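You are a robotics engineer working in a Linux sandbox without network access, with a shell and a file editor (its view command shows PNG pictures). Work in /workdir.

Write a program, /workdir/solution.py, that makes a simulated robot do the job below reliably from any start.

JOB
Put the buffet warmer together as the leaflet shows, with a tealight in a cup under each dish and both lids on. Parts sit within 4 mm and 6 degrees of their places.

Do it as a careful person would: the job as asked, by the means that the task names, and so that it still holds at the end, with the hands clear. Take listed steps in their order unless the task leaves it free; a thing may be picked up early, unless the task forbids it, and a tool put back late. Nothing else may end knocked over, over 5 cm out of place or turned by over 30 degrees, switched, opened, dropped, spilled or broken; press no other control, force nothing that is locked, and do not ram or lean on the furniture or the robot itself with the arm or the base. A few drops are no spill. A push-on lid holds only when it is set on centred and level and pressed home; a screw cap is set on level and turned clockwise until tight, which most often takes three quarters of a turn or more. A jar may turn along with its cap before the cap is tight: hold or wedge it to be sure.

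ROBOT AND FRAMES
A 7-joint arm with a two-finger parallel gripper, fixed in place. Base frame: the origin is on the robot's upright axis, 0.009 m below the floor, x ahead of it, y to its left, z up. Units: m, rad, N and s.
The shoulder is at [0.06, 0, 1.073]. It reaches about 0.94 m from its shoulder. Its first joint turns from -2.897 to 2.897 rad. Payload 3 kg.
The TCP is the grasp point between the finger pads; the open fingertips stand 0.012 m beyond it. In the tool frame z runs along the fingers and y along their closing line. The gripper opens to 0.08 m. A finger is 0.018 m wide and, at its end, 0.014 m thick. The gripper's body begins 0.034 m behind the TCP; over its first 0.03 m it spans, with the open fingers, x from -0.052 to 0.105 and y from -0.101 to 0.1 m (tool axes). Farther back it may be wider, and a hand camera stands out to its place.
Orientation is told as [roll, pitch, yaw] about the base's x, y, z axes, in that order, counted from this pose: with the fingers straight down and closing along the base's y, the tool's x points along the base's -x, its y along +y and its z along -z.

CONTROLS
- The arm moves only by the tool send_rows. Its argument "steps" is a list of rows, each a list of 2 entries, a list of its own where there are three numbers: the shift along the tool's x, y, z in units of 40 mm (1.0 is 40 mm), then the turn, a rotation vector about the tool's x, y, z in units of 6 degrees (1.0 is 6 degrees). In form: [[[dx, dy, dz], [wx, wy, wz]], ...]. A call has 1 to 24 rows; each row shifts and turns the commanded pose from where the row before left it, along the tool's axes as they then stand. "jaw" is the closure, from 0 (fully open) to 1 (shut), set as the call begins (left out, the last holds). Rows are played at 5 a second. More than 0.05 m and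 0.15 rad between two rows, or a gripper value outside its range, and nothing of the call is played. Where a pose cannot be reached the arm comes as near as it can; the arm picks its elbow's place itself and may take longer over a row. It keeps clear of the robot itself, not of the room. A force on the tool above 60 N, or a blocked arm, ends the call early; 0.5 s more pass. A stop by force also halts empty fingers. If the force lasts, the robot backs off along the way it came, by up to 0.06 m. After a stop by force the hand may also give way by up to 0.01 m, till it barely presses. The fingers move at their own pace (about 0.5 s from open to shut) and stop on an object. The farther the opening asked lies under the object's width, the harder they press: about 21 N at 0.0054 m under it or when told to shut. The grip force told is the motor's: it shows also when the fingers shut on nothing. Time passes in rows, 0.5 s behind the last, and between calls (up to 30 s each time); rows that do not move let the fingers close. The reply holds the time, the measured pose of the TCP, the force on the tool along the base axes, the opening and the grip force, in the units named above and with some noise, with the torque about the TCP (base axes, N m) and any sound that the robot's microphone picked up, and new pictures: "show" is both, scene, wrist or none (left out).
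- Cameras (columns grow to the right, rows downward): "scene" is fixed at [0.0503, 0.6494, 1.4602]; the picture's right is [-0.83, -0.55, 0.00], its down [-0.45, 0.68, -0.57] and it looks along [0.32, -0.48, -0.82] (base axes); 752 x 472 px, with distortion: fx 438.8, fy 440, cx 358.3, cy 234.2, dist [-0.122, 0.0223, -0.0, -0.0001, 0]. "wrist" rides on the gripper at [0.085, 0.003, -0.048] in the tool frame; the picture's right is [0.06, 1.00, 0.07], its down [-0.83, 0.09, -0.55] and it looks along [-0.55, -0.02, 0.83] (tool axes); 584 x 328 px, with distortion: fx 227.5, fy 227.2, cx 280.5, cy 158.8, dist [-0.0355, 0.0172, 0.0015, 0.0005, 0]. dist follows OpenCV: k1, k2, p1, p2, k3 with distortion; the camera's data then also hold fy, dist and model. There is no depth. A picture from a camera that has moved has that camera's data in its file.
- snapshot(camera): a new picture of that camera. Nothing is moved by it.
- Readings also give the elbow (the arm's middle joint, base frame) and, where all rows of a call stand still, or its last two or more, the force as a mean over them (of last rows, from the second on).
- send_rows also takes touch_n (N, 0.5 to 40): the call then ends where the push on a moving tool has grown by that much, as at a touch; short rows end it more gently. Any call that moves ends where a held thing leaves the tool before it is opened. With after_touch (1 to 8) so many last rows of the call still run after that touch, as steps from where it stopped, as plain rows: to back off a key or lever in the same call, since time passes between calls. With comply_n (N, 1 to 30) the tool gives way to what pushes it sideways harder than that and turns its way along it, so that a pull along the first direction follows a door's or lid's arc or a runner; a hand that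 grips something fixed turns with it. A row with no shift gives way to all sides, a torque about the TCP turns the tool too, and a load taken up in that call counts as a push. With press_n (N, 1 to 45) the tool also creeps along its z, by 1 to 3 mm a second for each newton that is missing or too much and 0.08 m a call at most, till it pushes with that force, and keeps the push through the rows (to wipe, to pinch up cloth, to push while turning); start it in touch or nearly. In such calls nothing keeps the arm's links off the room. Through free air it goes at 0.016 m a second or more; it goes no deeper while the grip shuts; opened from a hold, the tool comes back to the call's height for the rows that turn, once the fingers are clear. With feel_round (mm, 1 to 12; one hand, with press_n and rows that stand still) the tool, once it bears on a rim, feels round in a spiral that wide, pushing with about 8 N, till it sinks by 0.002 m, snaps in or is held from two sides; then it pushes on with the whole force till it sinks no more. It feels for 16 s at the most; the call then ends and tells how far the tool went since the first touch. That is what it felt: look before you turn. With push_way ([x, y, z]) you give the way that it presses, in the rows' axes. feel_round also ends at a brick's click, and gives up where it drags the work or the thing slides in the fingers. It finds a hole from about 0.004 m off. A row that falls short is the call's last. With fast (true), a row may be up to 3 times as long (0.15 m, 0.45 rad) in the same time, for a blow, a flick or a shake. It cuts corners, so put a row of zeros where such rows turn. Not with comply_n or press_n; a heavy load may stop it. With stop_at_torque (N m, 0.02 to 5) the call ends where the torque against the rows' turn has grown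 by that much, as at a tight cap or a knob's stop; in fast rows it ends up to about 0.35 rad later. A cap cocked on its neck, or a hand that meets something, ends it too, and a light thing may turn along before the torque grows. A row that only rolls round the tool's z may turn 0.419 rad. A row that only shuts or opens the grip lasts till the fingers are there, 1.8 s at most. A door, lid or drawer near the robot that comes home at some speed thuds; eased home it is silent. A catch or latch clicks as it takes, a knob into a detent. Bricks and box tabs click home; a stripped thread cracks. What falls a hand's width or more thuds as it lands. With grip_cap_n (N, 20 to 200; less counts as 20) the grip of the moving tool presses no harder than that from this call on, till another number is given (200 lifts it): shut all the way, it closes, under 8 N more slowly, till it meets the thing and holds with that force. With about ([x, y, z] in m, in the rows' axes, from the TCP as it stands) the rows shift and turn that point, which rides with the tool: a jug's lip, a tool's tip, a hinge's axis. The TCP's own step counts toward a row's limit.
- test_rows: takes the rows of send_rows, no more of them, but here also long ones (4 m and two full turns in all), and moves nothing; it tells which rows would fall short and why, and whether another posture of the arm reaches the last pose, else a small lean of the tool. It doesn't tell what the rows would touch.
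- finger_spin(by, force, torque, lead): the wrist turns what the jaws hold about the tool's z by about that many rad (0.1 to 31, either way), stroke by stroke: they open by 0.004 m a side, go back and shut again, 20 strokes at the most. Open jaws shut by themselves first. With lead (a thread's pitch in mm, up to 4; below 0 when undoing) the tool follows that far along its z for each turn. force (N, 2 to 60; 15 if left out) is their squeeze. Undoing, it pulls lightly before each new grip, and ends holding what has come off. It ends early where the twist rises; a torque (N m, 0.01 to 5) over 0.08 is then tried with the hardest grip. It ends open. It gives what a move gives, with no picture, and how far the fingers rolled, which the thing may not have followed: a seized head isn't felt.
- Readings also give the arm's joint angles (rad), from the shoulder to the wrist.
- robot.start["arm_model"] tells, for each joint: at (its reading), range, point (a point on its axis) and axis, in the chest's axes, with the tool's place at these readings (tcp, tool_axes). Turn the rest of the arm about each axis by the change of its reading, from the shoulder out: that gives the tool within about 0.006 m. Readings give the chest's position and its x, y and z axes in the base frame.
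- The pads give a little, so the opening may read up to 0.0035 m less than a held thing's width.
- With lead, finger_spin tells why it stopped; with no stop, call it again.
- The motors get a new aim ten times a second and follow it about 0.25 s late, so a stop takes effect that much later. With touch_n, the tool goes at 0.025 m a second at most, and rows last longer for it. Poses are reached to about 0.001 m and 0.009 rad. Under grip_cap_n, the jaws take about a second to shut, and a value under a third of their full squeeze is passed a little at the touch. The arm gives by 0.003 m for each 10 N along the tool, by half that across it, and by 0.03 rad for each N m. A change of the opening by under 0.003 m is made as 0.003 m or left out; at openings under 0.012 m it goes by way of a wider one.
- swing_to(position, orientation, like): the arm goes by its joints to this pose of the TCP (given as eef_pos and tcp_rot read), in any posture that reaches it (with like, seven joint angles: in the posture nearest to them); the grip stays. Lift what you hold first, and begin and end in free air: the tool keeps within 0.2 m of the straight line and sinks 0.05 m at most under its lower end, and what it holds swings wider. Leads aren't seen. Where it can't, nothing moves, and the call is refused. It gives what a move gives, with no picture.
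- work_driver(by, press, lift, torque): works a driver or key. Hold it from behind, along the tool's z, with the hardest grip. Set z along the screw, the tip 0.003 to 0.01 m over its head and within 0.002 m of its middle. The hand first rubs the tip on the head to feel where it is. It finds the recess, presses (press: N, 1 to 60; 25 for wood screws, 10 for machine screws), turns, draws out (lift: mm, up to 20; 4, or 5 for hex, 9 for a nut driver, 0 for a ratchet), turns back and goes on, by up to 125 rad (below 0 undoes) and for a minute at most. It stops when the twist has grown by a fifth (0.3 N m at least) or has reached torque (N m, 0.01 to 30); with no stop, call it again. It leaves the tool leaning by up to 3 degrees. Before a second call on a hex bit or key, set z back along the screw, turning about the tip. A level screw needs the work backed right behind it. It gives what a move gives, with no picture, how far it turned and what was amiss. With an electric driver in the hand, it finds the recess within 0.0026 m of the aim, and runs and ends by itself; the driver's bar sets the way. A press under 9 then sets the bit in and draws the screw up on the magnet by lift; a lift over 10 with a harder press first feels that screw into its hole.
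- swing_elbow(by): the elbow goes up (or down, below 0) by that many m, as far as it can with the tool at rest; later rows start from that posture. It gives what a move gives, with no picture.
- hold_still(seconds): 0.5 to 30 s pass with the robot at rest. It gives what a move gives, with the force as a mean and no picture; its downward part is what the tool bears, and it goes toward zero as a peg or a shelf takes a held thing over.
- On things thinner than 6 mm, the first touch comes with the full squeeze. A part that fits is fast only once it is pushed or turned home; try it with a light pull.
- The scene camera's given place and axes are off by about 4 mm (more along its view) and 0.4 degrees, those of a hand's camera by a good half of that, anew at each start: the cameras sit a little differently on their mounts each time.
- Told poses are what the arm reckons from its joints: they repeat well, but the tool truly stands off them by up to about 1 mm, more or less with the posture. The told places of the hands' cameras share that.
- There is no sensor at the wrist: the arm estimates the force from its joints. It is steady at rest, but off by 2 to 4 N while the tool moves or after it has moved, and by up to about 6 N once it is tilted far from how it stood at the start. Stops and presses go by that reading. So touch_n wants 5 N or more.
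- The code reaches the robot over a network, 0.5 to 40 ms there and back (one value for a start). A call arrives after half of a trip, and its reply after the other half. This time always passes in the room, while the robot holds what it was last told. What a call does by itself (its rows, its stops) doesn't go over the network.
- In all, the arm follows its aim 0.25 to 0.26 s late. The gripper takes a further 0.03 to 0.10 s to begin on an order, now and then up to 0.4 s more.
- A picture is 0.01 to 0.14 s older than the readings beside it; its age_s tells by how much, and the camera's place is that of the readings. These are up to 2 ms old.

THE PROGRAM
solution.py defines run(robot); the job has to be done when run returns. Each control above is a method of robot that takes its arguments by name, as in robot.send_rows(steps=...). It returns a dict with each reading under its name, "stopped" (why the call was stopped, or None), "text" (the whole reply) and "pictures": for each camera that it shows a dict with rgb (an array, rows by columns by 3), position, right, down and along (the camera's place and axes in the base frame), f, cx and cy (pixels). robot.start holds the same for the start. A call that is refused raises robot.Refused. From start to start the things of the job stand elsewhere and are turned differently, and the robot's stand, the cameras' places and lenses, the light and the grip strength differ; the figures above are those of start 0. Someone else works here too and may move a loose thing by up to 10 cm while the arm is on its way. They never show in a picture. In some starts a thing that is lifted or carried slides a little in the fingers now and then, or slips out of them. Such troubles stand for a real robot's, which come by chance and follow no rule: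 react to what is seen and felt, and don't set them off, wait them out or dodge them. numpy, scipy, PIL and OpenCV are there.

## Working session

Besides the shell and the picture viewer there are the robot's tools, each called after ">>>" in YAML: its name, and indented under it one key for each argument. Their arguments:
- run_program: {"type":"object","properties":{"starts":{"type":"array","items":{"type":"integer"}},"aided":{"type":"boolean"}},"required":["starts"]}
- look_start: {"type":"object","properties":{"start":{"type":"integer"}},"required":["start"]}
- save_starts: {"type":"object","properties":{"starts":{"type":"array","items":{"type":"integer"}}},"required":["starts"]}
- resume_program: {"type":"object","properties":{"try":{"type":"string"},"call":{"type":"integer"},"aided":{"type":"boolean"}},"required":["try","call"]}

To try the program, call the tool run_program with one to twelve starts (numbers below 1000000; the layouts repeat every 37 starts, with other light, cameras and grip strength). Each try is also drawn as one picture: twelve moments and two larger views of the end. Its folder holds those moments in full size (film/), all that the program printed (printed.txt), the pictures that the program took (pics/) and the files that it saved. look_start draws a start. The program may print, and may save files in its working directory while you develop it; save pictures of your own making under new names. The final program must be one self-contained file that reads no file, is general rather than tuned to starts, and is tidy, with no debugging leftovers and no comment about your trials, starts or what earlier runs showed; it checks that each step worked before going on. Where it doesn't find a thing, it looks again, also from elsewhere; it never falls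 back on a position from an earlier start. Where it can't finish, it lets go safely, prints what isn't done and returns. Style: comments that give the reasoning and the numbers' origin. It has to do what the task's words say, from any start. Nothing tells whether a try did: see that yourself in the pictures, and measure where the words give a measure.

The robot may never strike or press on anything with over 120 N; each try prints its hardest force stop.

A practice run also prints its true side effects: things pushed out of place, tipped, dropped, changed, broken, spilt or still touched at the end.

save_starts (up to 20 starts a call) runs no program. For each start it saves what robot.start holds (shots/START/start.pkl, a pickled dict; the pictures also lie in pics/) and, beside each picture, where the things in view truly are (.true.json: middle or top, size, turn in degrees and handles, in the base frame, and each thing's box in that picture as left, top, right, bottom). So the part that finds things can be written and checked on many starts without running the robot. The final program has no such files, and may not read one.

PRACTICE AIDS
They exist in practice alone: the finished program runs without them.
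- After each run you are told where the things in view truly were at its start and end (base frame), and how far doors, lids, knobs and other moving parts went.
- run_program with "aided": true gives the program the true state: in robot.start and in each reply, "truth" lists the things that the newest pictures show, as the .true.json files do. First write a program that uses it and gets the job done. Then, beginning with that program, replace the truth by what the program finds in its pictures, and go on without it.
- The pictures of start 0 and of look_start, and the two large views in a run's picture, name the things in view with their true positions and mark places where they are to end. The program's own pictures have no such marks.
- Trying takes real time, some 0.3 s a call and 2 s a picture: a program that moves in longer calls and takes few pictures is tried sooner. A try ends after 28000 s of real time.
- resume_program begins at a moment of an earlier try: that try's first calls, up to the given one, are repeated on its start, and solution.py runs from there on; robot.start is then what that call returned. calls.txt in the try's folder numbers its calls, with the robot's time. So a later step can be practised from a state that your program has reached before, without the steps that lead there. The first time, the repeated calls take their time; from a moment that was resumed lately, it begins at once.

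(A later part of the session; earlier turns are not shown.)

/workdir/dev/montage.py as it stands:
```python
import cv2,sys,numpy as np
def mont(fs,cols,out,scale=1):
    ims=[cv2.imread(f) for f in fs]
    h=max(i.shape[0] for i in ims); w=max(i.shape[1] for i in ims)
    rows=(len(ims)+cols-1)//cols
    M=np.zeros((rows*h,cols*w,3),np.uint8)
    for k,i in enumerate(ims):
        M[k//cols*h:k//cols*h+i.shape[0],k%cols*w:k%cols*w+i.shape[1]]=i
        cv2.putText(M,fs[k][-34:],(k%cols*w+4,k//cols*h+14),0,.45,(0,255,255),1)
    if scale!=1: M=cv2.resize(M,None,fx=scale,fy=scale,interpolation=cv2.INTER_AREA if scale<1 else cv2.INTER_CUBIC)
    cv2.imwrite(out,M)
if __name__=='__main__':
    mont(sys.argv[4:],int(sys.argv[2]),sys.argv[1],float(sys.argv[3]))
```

View /workdir/view/a.png

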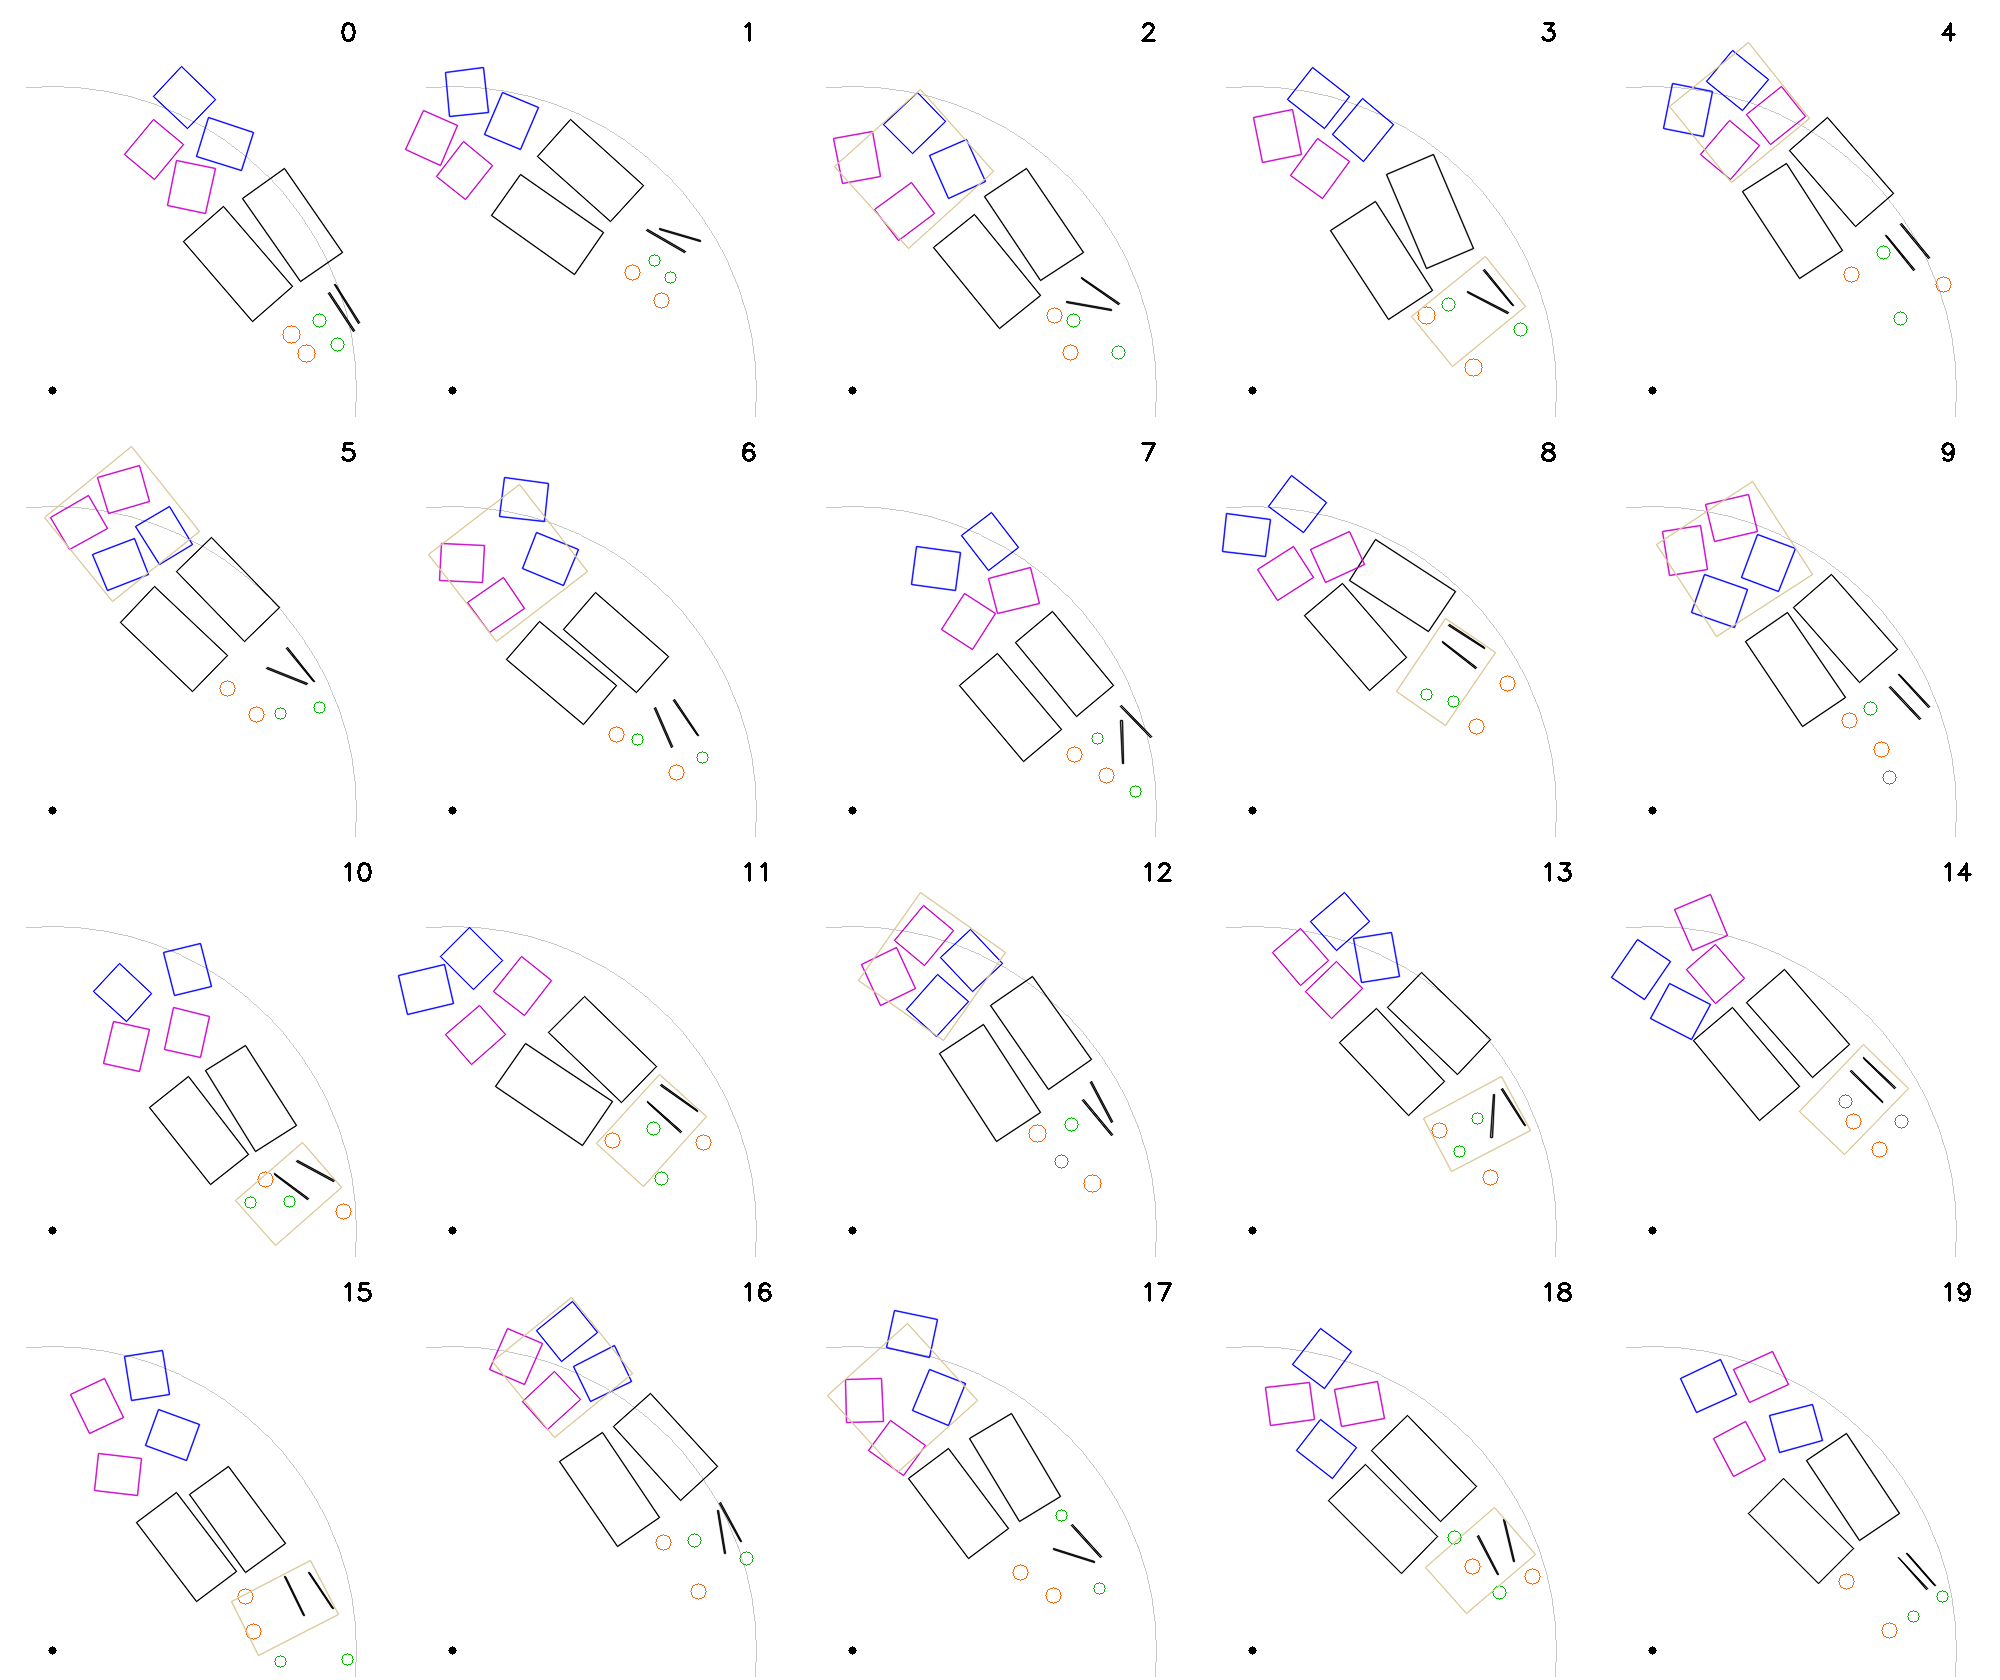

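View /workdir/view/m.png

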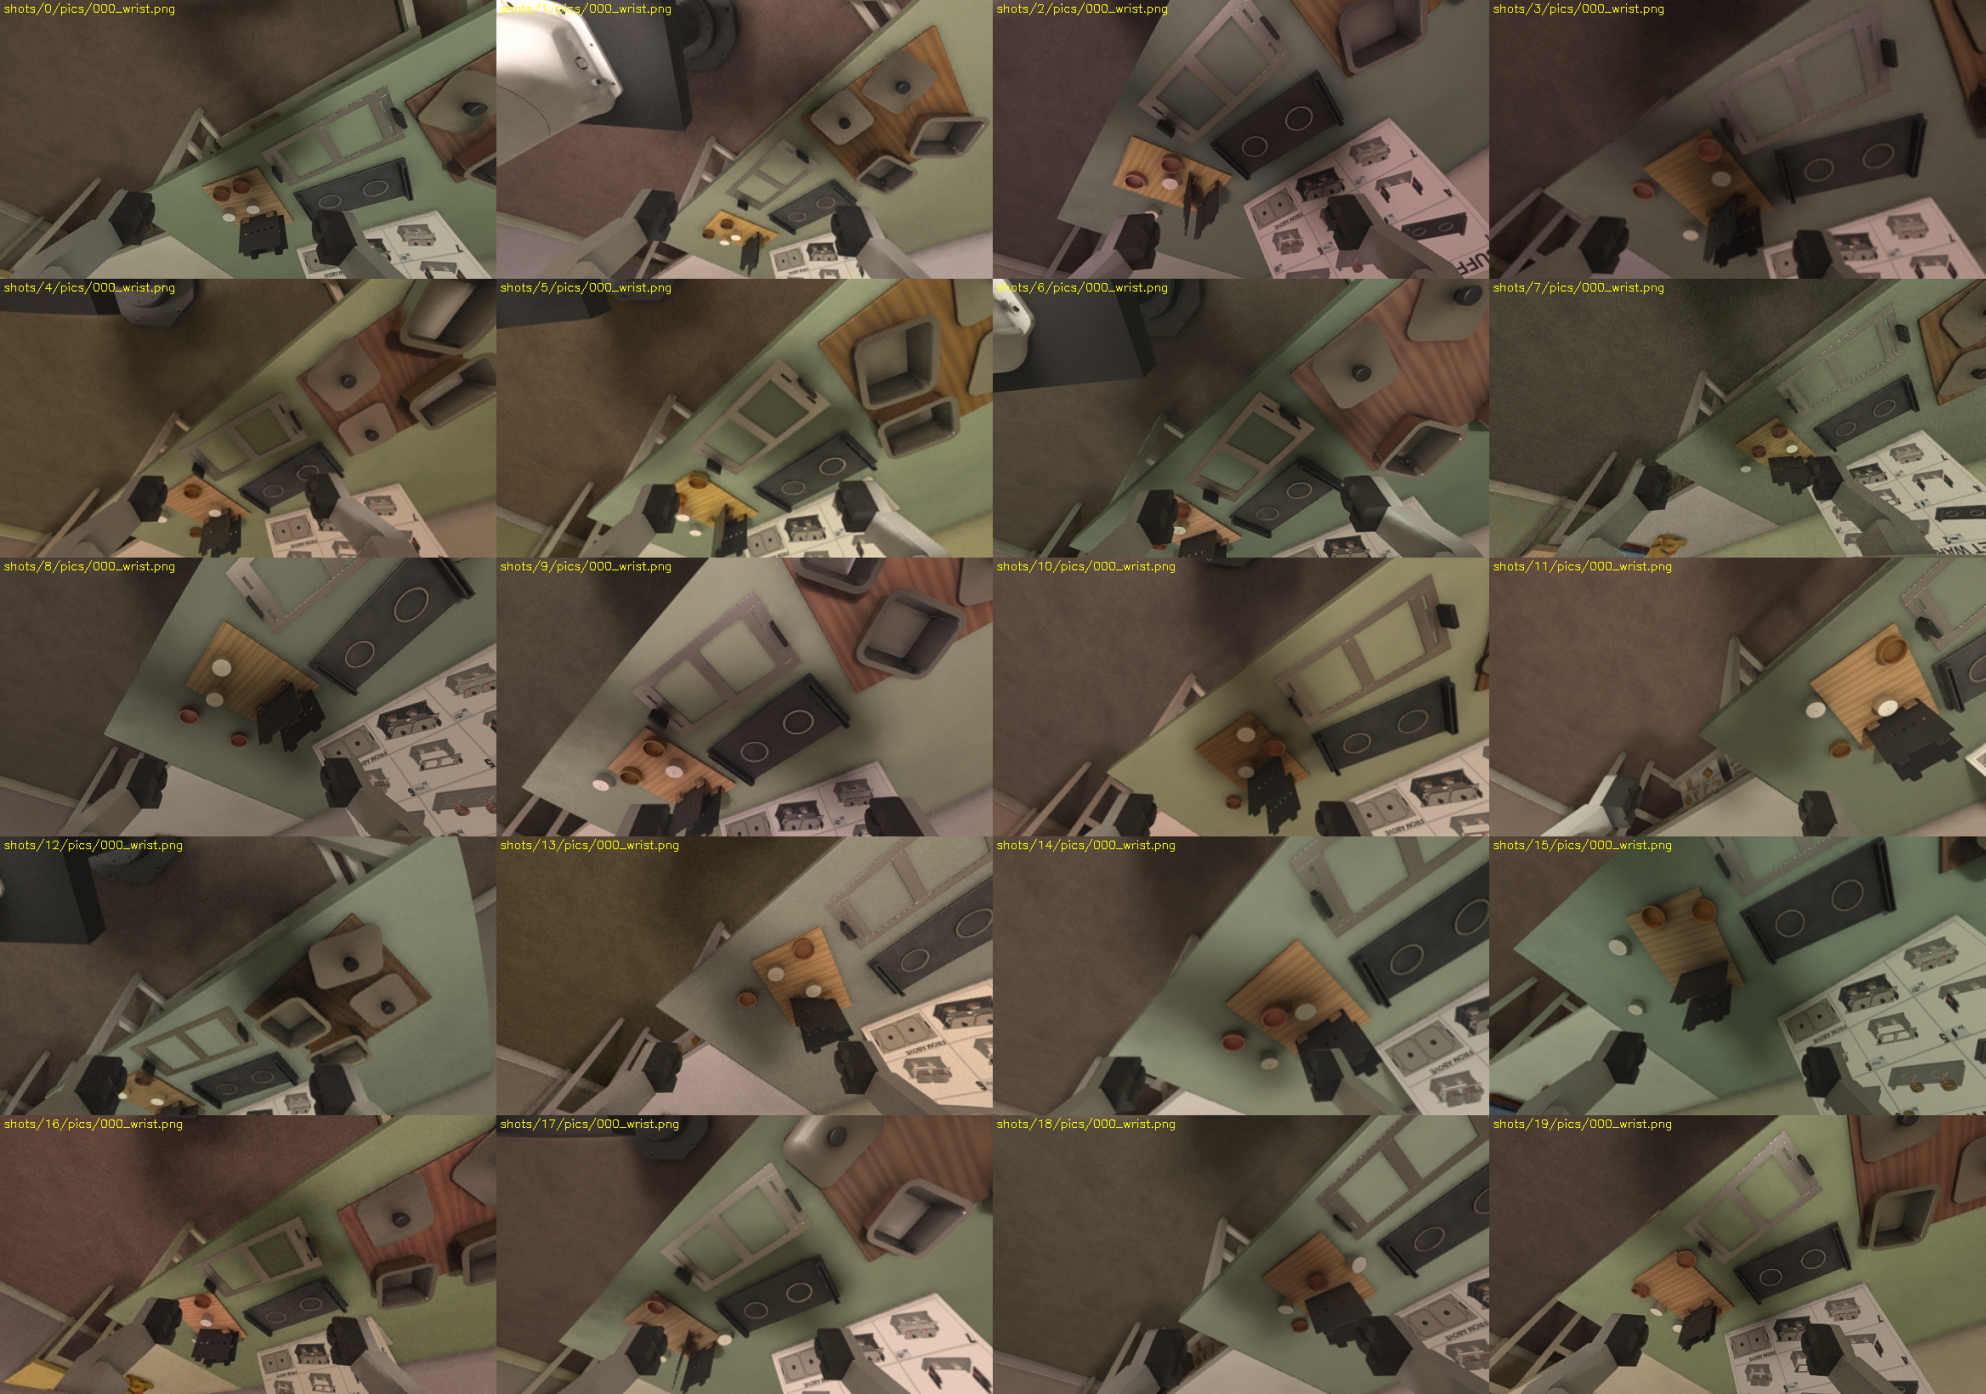

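```bash
cd /workdir; python3 - <<'E'
import json,pickle
for s in range(20):
    T=json.load(open(f'shots/{s}/pics/000_scene.true.json'))['things']
    for t in T:
        if t['tilt']>0: print(s,t)
for s in range(3):
    d=pickle.load(open(f'shots/{s}/start.pkl','rb')); print(d['arm_model'])
print([ (pickle.load(open(f'shots/{s}/start.pkl','rb'))['pictures']['wrist']['dist'].round(3).tolist(),pickle.load(open(f'shots/{s}/start.pkl','rb'))['pictures']['wrist']['model']) for s in range(20)])
E
python3 dev/montage.py view/m.png 2 1.3 $(for i in 14 15 16 17 18 19; do echo shots/$i/pics/000_scene.png; done)
```

```text
8 {'name': 'small steel lid', 'centre': [0.283, 0.666, 0.761], 'size': [0.096, 0.112, 0.031], 'yaw': -65.0, 'tilt': 5, 'foot_top_z': [0.74, 0.781], 'box': [280, 233, 370, 317]}
16 {'name': 'tealight', 'centre': [0.832, 0.24, 0.759], 'size': [0.037, 0.037, 0.023], 'yaw': -18.0, 'tilt': 20, 'foot_top_z': [0.739, 0.779], 'box': [37, 301, 53, 318]}
17 {'name': 'tealight', 'centre': [0.609, 0.355, 0.759], 'size': [0.036, 0.036, 0.022], 'yaw': 145.0, 'tilt': 15, 'foot_top_z': [0.742, 0.775], 'box': [216, 352, 241, 376]}
18 {'name': 'tealight', 'centre': [0.592, 0.295, 0.749], 'size': [0.037, 0.037, 0.023], 'yaw': 52.0, 'tilt': 22, 'foot_top_z': [0.731, 0.768], 'box': [212, 264, 230, 283]}
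18 {'name': 'tealight', 'centre': [0.71, 0.151, 0.748], 'size': [0.037, 0.037, 0.023], 'yaw': -33.0, 'tilt': 15, 'foot_top_z': [0.731, 0.765], 'box': [150, 228, 170, 246]}
19 {'name': 'burner cup', 'centre': [0.571, 0.18, 0.751], 'size': [0.045, 0.045, 0.015], 'yaw': -87.0, 'tilt': 16, 'foot_top_z': [0.735, 0.767], 'box': [621, 306, 644, 322]}
19 {'name': 'burner cup', 'centre': [0.682, 0.052, 0.752], 'size': [0.045, 0.045, 0.015], 'yaw': 0.0, 'tilt': 19, 'foot_top_z': [0.734, 0.769], 'box': [673, 360, 699, 385]}
19 {'name': 'tealight', 'centre': [0.747, 0.089, 0.753], 'size': [0.035, 0.035, 0.022], 'yaw': -21.0, 'tilt': 14, 'foot_top_z': [0.736, 0.77], 'box': [707, 358, 731, 380]}
{'at': [0.47019, -0.60196, -0.07313, 2.66564, -0.04625, 1.07826, 0.43214], 'range': [[-2.86234, 2.86234], [-1.72788, 1.72788], [-2.86234, 2.86234], [0.10472, 3.03687], [-2.86234, 2.86234], [-0.57596, 3.12414], [-3.64774, 2.07694]], 'point': [[0.06, 0.0, 0.0], [0.06, 0.0, 0.0], [-0.0995, -0.0811, 0.2604], [-0.0363, -0.0557, 0.307], [0.3078, 0.0988, 0.1977], [0.3078, 0.0988, 0.1977], [0.3876, 0.1356, 0.0906]], 'axis': [[0.0, 0.0, 1.0], [-0.4531, 0.8914, 0.0], [-0.5048, -0.2566, 0.8242], [-0.3982, 0.9164, 0.0414], [0.7997, 0.3689, -0.4737], [-0.4185, 0.9082, 0.0007], [-0.0012, 0.0003, -1.0]], 'slides': [False, False, False, False, False, False, False], 'tcp': [0.3875, 0.1356, -0.0094], 'tool_axes': [[-1.0, 0.0004, 0.0012], [0.0004, 1.0, 0.0003], [-0.0012, 0.0003, -1.0]]}
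{'at': [1.22487, -0.48084, 0.50527, 2.45585, 0.24923, 1.12452, 1.56992], 'range': [[-2.86234, 2.86234], [-1.72788, 1.72788], [-2.86234, 2.86234], [0.10472, 3.03687], [-2.86234, 2.86234], [-0.57596, 3.12414], [-3.64774, 2.07694]], 'point': [[0.06, 0.0, 0.0], [0.06, 0.0, 0.0], [0.0104, -0.1375, 0.2802], [-0.0054, -0.0637, 0.3136], [-0.026, 0.3173, 0.2206], [-0.026, 0.3173, 0.2206], [-0.0259, 0.4055, 0.1138]], 'axis': [[0.0, 0.0, 1.0], [-0.9407, 0.3391, 0.0], [-0.1569, -0.4351, 0.8866], [-0.9687, -0.1069, -0.2239], [-0.0003, 0.9029, -0.4299], [-1.0, -0.0009, -0.0013], [0.0013, 0.002, -1.0]], 'slides': [False, False, False, False, False, False, False], 'tcp': [-0.0258, 0.4057, 0.0138], 'tool_axes': [[-1.0, -0.0018, -0.0013], [-0.0018, 1.0, 0.002], [0.0013, 0.002, -1.0]]}
{'at': [0.8491, -0.26965, 0.00175, 2.32548, -0.0007, 1.08594, 0.84701], 'range': [[-2.86234, 2.86234], [-1.72788, 1.72788], [-2.86234, 2.86234], [0.10472, 3.03687], [-2.86234, 2.86234], [-0.57596, 3.12414], [-3.64774, 2.07694]], 'point': [[0.06, 0.0, 0.0], [0.06, 0.0, 0.0], [0.0044, -0.0632, 0.3046], [0.0568, -0.0034, 0.3266], [0.3062, 0.2809, 0.2205], [0.3062, 0.2809, 0.2205], [0.3643, 0.3469, 0.1135]], 'axis': [[0.0, 0.0, 1.0], [-0.7507, 0.6607, 0.0], [-0.1761, -0.2, 0.9638], [-0.7518, 0.6594, -0.0005], [0.5835, 0.6649, -0.4662], [-0.752, 0.6592, -0.0011], [0.0008, -0.0008, -1.0]], 'slides': [False, False, False, False, False, False, False], 'tcp': [0.3644, 0.3469, 0.0135], 'tool_axes': [[-1.0, -0.0041, -0.0008], [-0.0041, 1.0, -0.0008], [0.0008, -0.0008, -1.0]]}
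[([-0.036, 0.017, 0.002, 0.0, 0.0], 'radial'), ([-0.071, 0.038, 0.001, -0.002, 0.0], 'radial'), ([-0.01, -0.009, -0.001, -0.0, 0.0], 'radial'), ([-0.002, -0.008, -0.001, 0.0, 0.0], 'radial'), ([-0.047, 0.024, -0.002, 0.001, 0.0], 'radial'), ([-0.024, -0.007, -0.0, -0.001, 0.0], 'radial'), ([-0.004, -0.008, 0.0, -0.0, 0.0], 'radial'), ([-0.019, 0.016, -0.001, 0.002, 0.0], 'radial'), ([-0.048, 0.01, 0.0, -0.002, 0.0], 'radial'), ([-0.021, -0.013, -0.001, 0.002, 0.0], 'radial'), ([-0.029, 0.001, -0.0, 0.001, 0.0], 'radial'), ([-0.068, 0.006, 0.0, -0.001, 0.0], 'radial'), ([-0.05, -0.012, 0.002, 0.001, 0.0], 'radial'), ([-0.049, 0.03, -0.001, -0.0, 0.0], 'radial'), ([-0.049, 0.005, -0.0, -0.0, 0.0], 'radial'), ([-0.058, 0.025, 0.0, 0.001, 0.0], 'radial'), ([-0.041, 0.007, -0.002, -0.002, 0.0], 'radial'), ([-0.059, 0.025, 0.001, -0.0, 0.0], 'radial'), ([-0.019, 0.01, 0.001, -0.001, 0.0], 'radial'), ([-0.003, -0.003, -0.002, 0.0, 0.0], 'radial')]
```

View /workdir/view/m.png

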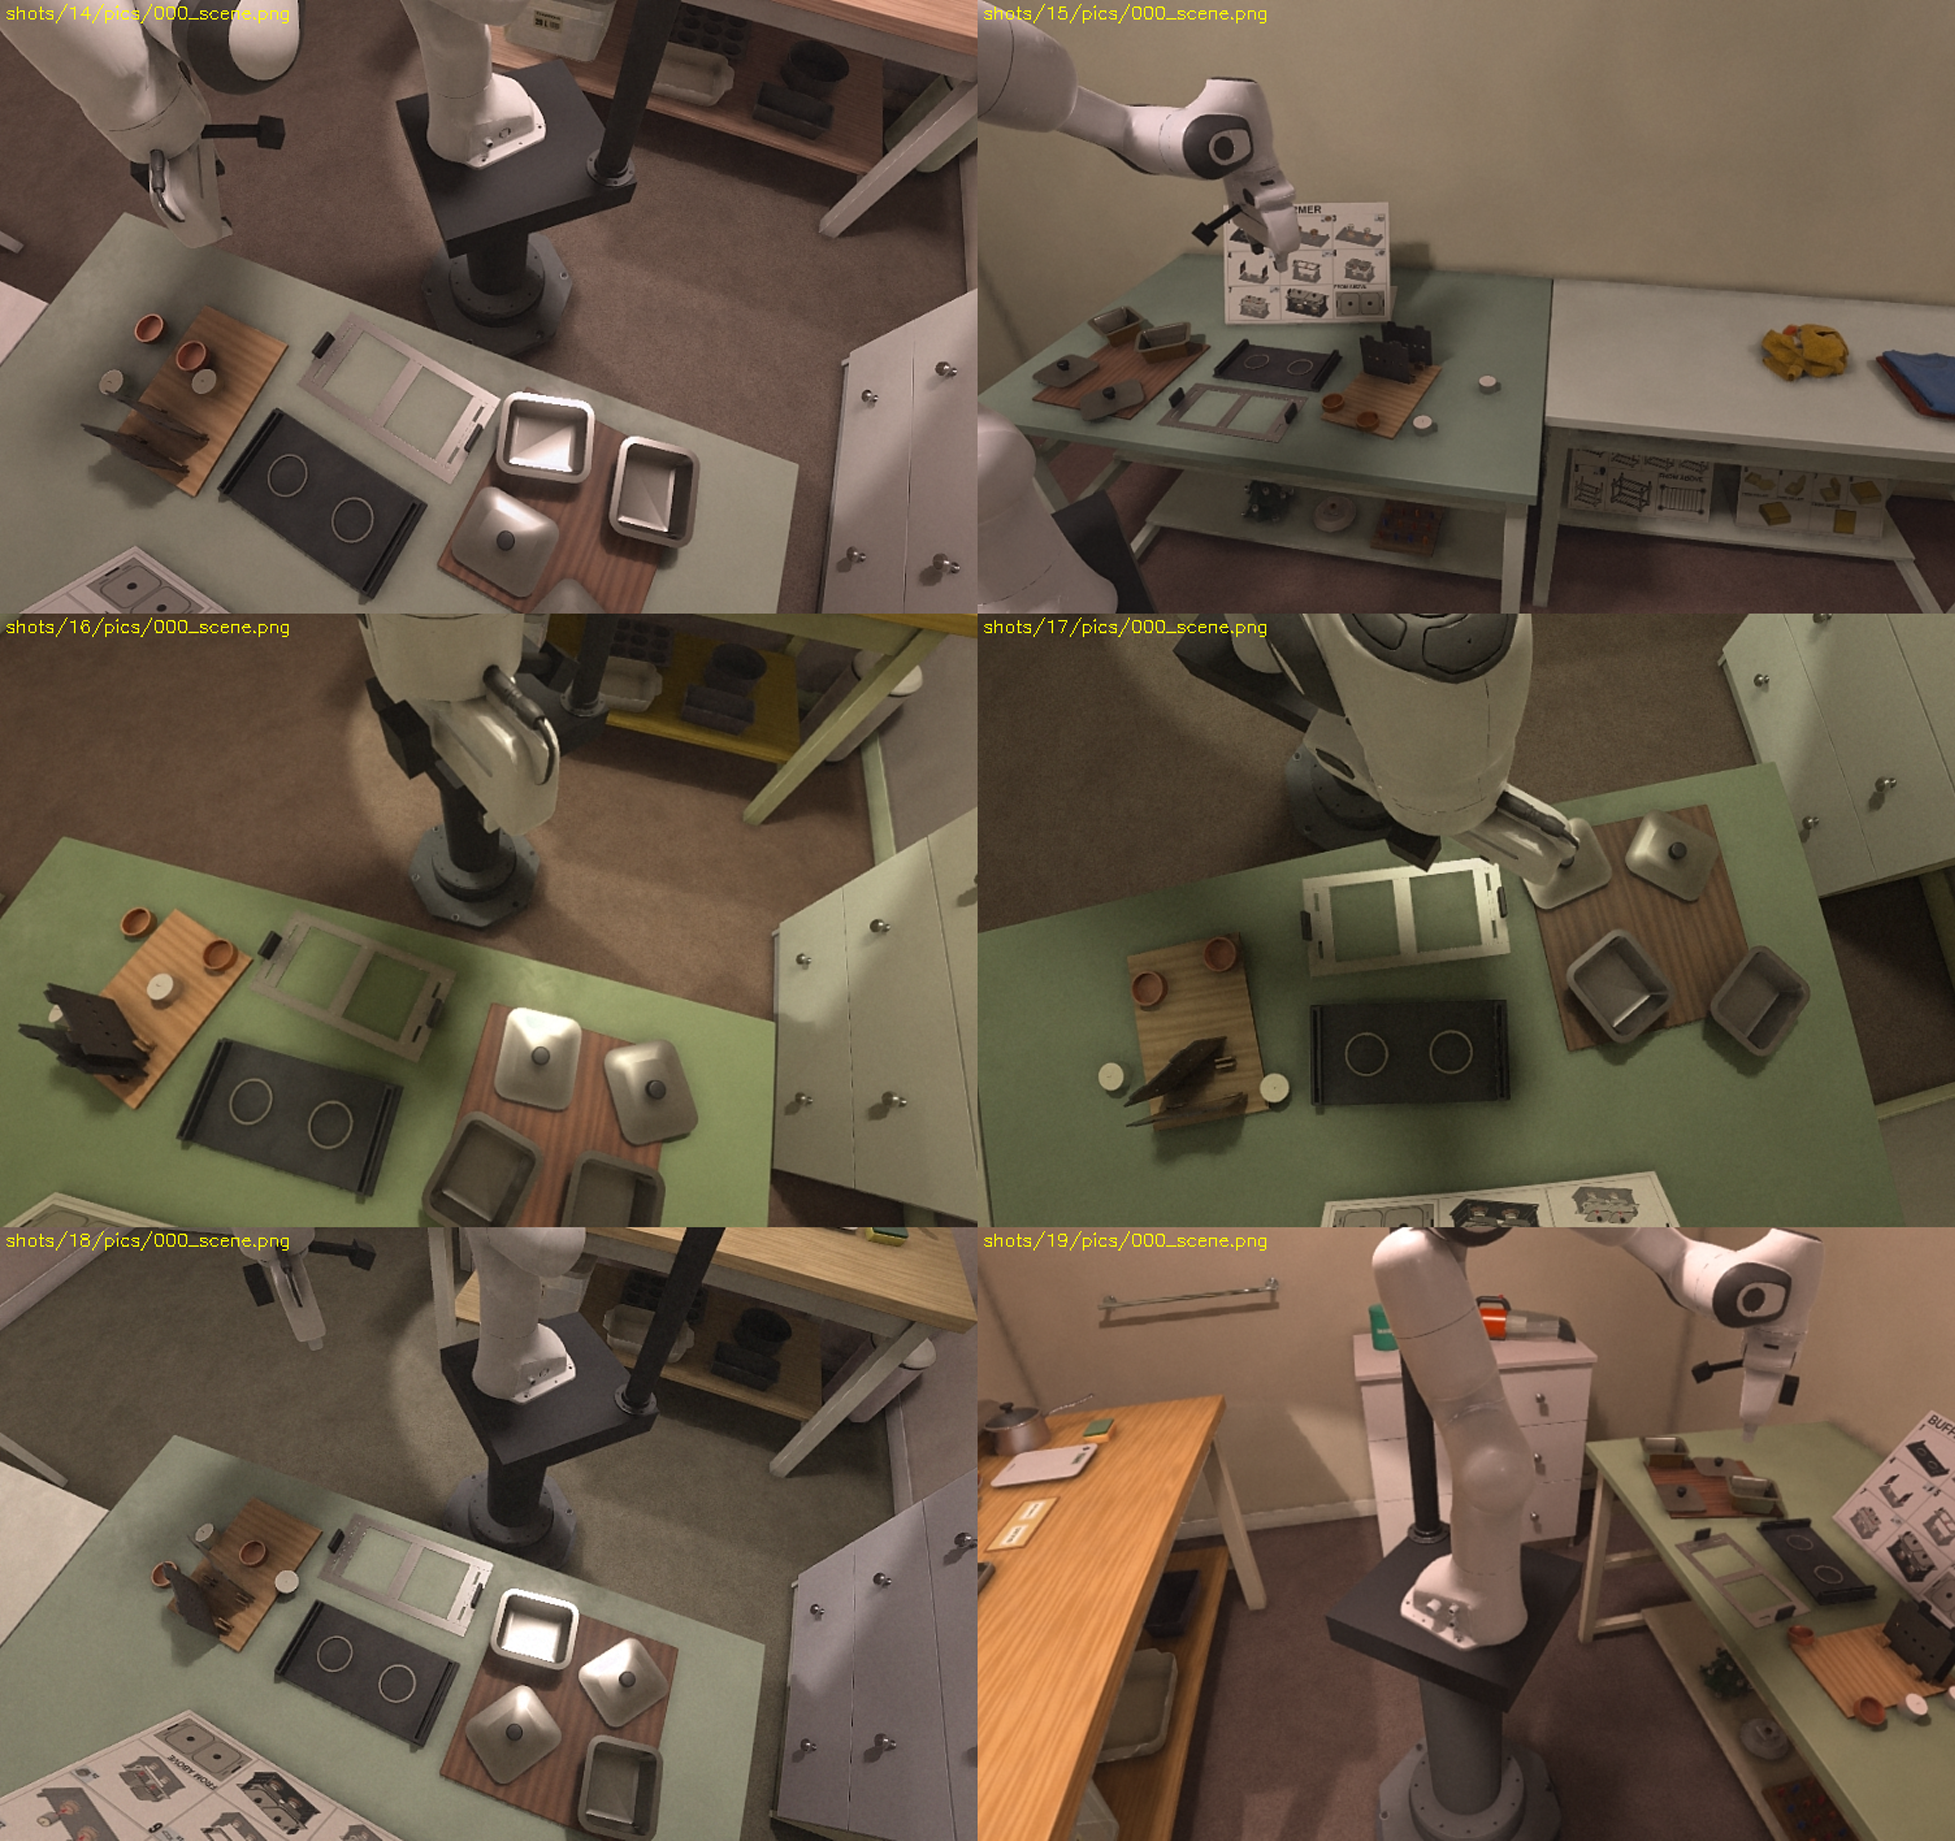

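View /workdir/runs/003_start6/film.png

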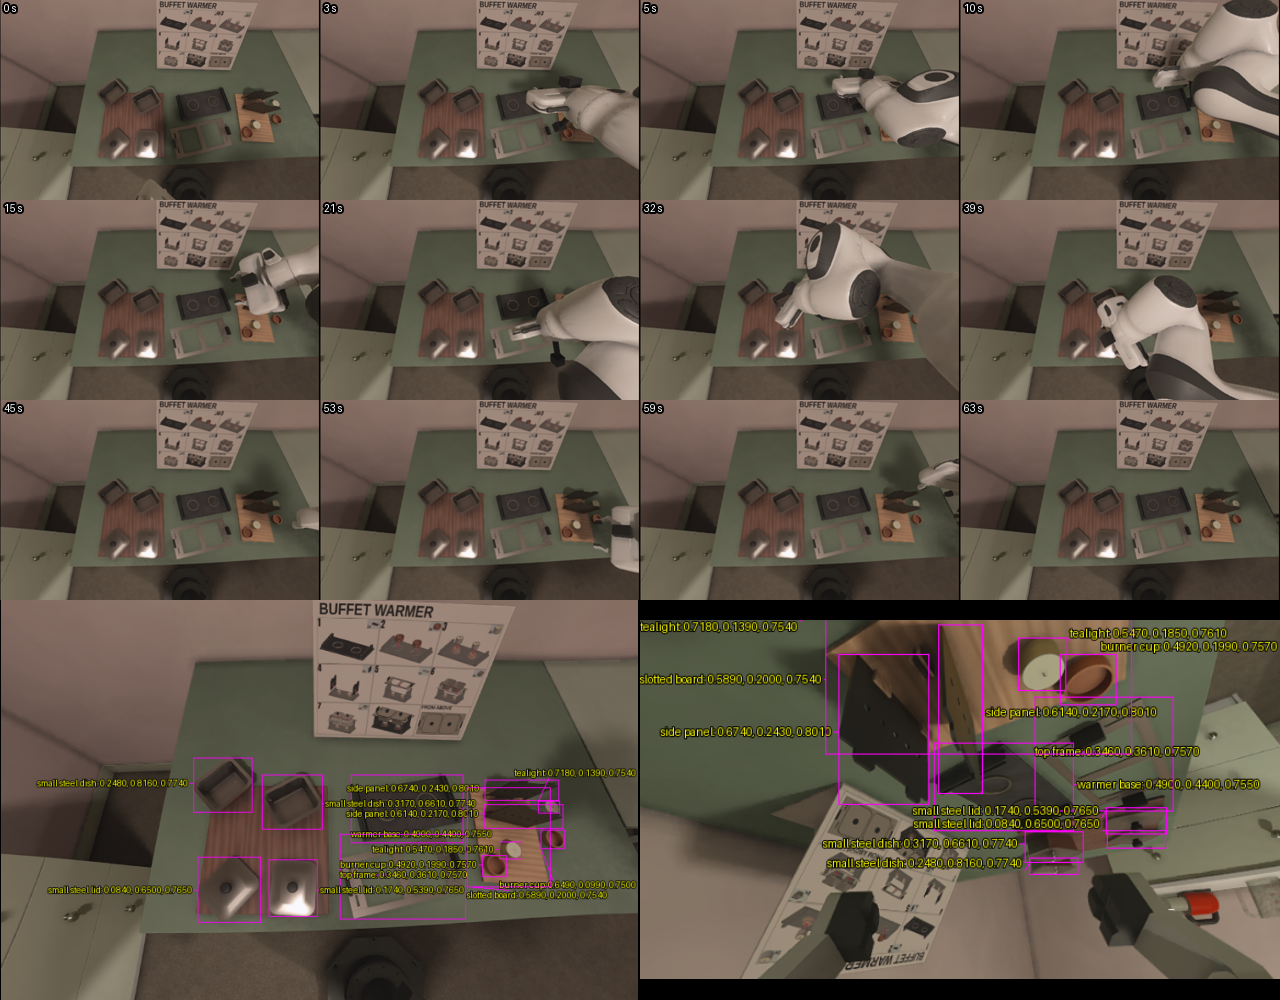

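```bash
cd /workdir; mkdir -p dev/src; cat > dev/explib.py <<'E'
import numpy as np, json, pickle
from scipy.spatial.transform import Rotation as Rot
R0=np.diag([-1.,1,-1])
def Rv(v): return Rot.from_rotvec(v).as_matrix()
def Rz(a): return Rv([0,0,a])
def Ry(a): return Rv([0,a,0])
def Rx(a): return Rv([a,0,0])
class Kin:
    def __init__(s,st):
        m=st['arm_model']; c=np.array(st['chest position'])
        s.q0=np.array(m['at']); s.P=np.array(m['point'])+c; s.A=np.array(m['axis']); s.A/=np.linalg.norm(s.A,axis=1)[:,None]
        s.t=np.array(m['tcp'])+c; s.R=np.array(m['tool_axes']).T; s.rng=np.array(m['range'])
    def fk(s,q):
        R=np.eye(3);t=np.zeros(3);A=[];P=[]
        for i in range(7):
            A.append(R@s.A[i]);P.append(R@s.P[i]+t)
            Q=Rv(s.A[i]*(q[i]-s.q0[i])); t=t+R@(s.P[i]-Q@s.P[i]); R=R@Q
        p=R@s.t+t;A=np.array(A);P=np.array(P)
        return p,R@s.R,np.vstack([np.cross(A,p-P).T,A.T])
    def ik(s,p,R):
        az=np.arctan2(p[1],p[0]-.06); yaw=np.arctan2(-R[0,1],R[1,1]); j7=(az-yaw+.785+np.pi)%(2*np.pi)-np.pi-.785
        q=np.array([az,.4,0,1.8,0,1.,j7])
        for _ in range(80):
            a,B,J=s.fk(q); e=np.r_[p-a,.3*Rot.from_matrix(R@B.T).as_rotvec()]; J[3:]*=.3
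            Ji=J.T@np.linalg.inv(J@J.T+1e-4*np.eye(6)); z=np.zeros(7); z[2]=-q[2]*.2; z[4]=-q[4]*.2
            d=Ji@e+(z-Ji@J@z); q=np.clip(q+d*min(1,.3/abs(d).max()),s.rng[:,0],s.rng[:,1])
        return q,np.linalg.norm(e)
class A:
    def __init__(s,r): s.r=r; s.log=[]; s.k=Kin(r.start) if 'arm_model' in r.start else None; s.upd(r.start,'start')
    def upd(s,o,tag=''):
        s.o=o; s.p=np.array(o['eef_pos']); s.R=Rot.from_euler('xyz',o['tcp_rot']).as_matrix()@R0
        if o.get('pictures'): s.log.append((tag,o))
    def save(s): pickle.dump(s.log,open('log.pkl','wb'))
    def rep(s,p,R,tag):
        print(tag,np.round(p,4),'err',np.round((s.p-p)*1000,1),np.round(Rot.from_matrix(s.R@R.T).as_rotvec(),4),s.o['stopped'],s.o['joint angles'],s.o['clock'],'F',s.o['contact_force'],s.o['wrist_torque'],'w',s.o['gripper_width'],s.o['grasp_force'])
    def swing(s,p,R,show=None,tag='swing'):
        q,e=s.k.ik(np.array(p),R)
        try: s.upd(s.r.swing_to(position=list(map(float,p)),orientation=list(map(float,Rot.from_matrix(R@R0).as_euler('xyz'))),like=list(map(float,q))))
        except s.r.Refused as x: print('refused',tag,x,q,e); return
        s.rep(p,R,tag+' q'+str(q.round(2)))
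        if show: s.upd(s.r.snapshot(camera=show),tag)
    def go(s,p,R,show=None,tag='go',step=.04,still=1,**k):
        d=np.array(p)-s.p; w=Rot.from_matrix(s.R.T@R).as_rotvec()
        n=int(max(1,np.ceil(np.linalg.norm(d)/step),np.ceil(np.linalg.norm(w)/.13)))
        rows=[];Rc=s.R
        for i in range(n):
            rows.append([list(Rc.T@d/n/.04),list(w/n/np.radians(6))]); Rc=Rc@Rot.from_rotvec(w/n).as_matrix()
        rows+=[[[0,0,0],[0,0,0]]]*still
        while rows:
            c,rows=rows[:24],rows[24:]
            kk=dict(k)
            if show and not rows: kk['show']=show
            s.upd(s.r.send_rows(steps=c,**kk),tag)
            if s.o['stopped']: break
        s.rep(p,R,tag)
    def jaw(s,w,show=None,tag='jaw',**k):
        if show: k['show']=show
        p,R=s.p,s.R
        s.upd(s.r.send_rows(steps=[[[0,0,0],[0,0,0]]]*3,jaw=1-w/.08,**k),tag); s.rep(p,R,tag)
    def lookpose(s,tgt,dist,yaw,tilt,off=-.3):
        R=Rz(yaw)@Ry(-tilt)@R0
        al=R@np.array([off,0,np.sqrt(1-off*off)])
        return np.array(tgt)-al*dist-R@np.array([.085,0,-.048]),R
E
cat dev/explib.py > solution.py; cat >> solution.py <<'E'
def run(robot):
    a=A(robot)
    T=robot.start['truth']
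    g=lambda n:[t for t in T if t['name']==n]
    sc=robot.start['pictures']['scene']
    c=np.array(sc['position'])+np.array(sc['along'])*.33+np.array(sc['down'])*-.1
    ya=np.arctan2(sc['along'][1],sc['along'][0])
    print(c,ya)
    for k in range(6):
        a.swing(c+[0,0,-.03],Rz(ya+[0,np.pi/2,np.pi,-np.pi/2,2.3,-2.3][k])@R0,show='scene',tag='hand%d'%k)
    print(a.o['text'])
    for n,ds in (('warmer base',.19),('top frame',.19),('small steel dish',.14),('small steel lid',.13),('burner cup',.11),('side panel',.19)):
        t=min(g(n),key=lambda t:np.hypot(*t['centre'][:2])); c=np.array(t['centre']); az=np.arctan2(c[1],c[0]-.06)
        a.go([a.p[0],a.p[1],max(a.p[2],.97)],a.R)
        a.swing(*a.lookpose(c,.3,az,0),show='wrist',tag=n)
        for dy,ti in ((0,0),(0,.35),(1.4,0),(2.9,0),(0,-.3),(-1.4,0)):
            if n in('burner cup',) and dy: continue
            a.go(*a.lookpose(c,ds+(.03 if dy or ti else 0),az+dy,ti),show='wrist',tag=n,still=2)
        if n in('warmer base','top frame'):
            y=np.radians(t['yaw'])
            for sg in(-1,1):
                e=c+sg*.11*np.array([np.cos(y),np.sin(y),0])
                a.go(*a.lookpose(e,.17 if sg>0 and n=='warmer base' else .13,y+np.pi/2,0,-.45),show='wrist',tag=n,still=2)
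    a.go([a.p[0],a.p[1],1.0],a.R)
    t=g('warmer base')[0]; c=np.array(t['centre']); az=np.arctan2(c[1],c[0]-.06)
    a.swing(c+[0,0,.2],Rz(az)@R0)
    for w in (.04,.01,0): a.jaw(w,show='both',tag='jaw')
    a.save()
E
```

```text
(no output)
```

>>> run_program:
  starts: [9]
  aided: true

```text
start 9: the program crashed; ended at 7 s after 2 calls; force stops 0; side effects: none; picture: runs/004_start9/film.png
truly, at the start (base frame, m): warmer base middle [0.567, 0.477, 0.75], turned -49.0 degrees; top frame middle [0.435, 0.37, 0.752], turned 124.0 degrees; side panel middle [0.724, 0.281, 0.798], turned 133.0 degrees; burner cup middle [0.577, 0.235, 0.752], turned 41.0 degrees; tealight middle [0.682, 0.085, 0.749], turned 30.0 degrees; small steel dish middle [0.236, 0.55, 0.769], turned 71.0 degrees; small steel lid middle [0.145, 0.682, 0.761], turned -171.0 degrees; side panel middle [0.748, 0.314, 0.798], turned 133.0 degrees; burner cup middle [0.661, 0.16, 0.752], turned 144.0 degrees; tealight middle [0.634, 0.267, 0.756], turned 79.0 degrees; small steel dish middle [0.364, 0.65, 0.769], turned -21.0 degrees; small steel lid middle [0.267, 0.769, 0.761], turned 103.0 degrees; serving board middle [0.274, 0.66, 0.741], turned -57.0 degrees
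truly, at the end (base frame, m): warmer base middle [0.567, 0.477, 0.75], turned -49.0 degrees; top frame middle [0.435, 0.37, 0.752], turned 124.0 degrees; side panel middle [0.724, 0.281, 0.798], turned 133.0 degrees; burner cup middle [0.577, 0.235, 0.752], turned 41.0 degrees; tealight middle [0.682, 0.085, 0.749], turned 30.0 degrees; small steel dish middle [0.236, 0.55, 0.769], turned 71.0 degrees; small steel lid middle [0.145, 0.682, 0.761], turned -171.0 degrees; side panel middle [0.748, 0.314, 0.798], turned 133.0 degrees; burner cup middle [0.661, 0.16, 0.752], turned 144.0 degrees; tealight middle [0.634, 0.267, 0.756], turned 79.0 degrees; small steel dish middle [0.364, 0.65, 0.769], turned -21.0 degrees; small steel lid middle [0.267, 0.769, 0.761], turned 103.0 degrees; serving board middle [0.274, 0.66, 0.741], turned -57.0 degrees
[0.341527 0.458267 1.006626] -1.8669673763528394
hand0 q[ 1.02  0.09  0.    2.22  0.    0.83 -3.4 ] [0.3415 0.4583 0.9766] err [-0.1  0.2 -0. ] [-0.0025 -0.0013 -0.004 ] None [0.869, 0.091, 0.154, 2.218, -0.023, 0.836, -3.375] 6.6 F [-0.9, 0.4, -1.4] [-0.15, -0.15, 0.1] w 0.0799 0.1
Traceback (most recent call last):
  File "solution.py", line 73, in run
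    a.swing(c+[0,0,-.03],Rz(ya+[0,np.pi/2,np.pi,-np.pi/2,2.3,-2.3][k])@R0,show='scene',tag='hand%d'%k)
    ~~~~~~~^^^^^^^^^^^^^^^^^^^^^^^^^^^^^^^^^^^^^^^^^^^^^^^^^^^^^^^^^^^^^^^^^^^^^^^^^^^^^^^^^^^^^^^^^^^
  File "solution.py", line 41, in swing
    if show: s.upd(s.r.snapshot(camera=show),tag)
             ~~~~~^^^^^^^^^^^^^^^^^^^^^^^^^^^^^^^
  File "solution.py", line 31, in upd
    s.o=o; s.p=np.array(o['eef_pos']); s.R=Rot.from_euler('xyz',o['tcp_rot']).as_matrix()@R0
                        ~^^^^^^^^^^^
KeyError: 'eef_pos'
```

```bash
cd /workdir; for f in solution.py dev/explib.py; do sed -i "s/s.upd(s.r.snapshot(camera=show),tag)/s.upd(s.r.send_rows(steps=[[[0,0,0],[0,0,0]]],show=show),tag)/" $f; done
```

```text
(no output)
```

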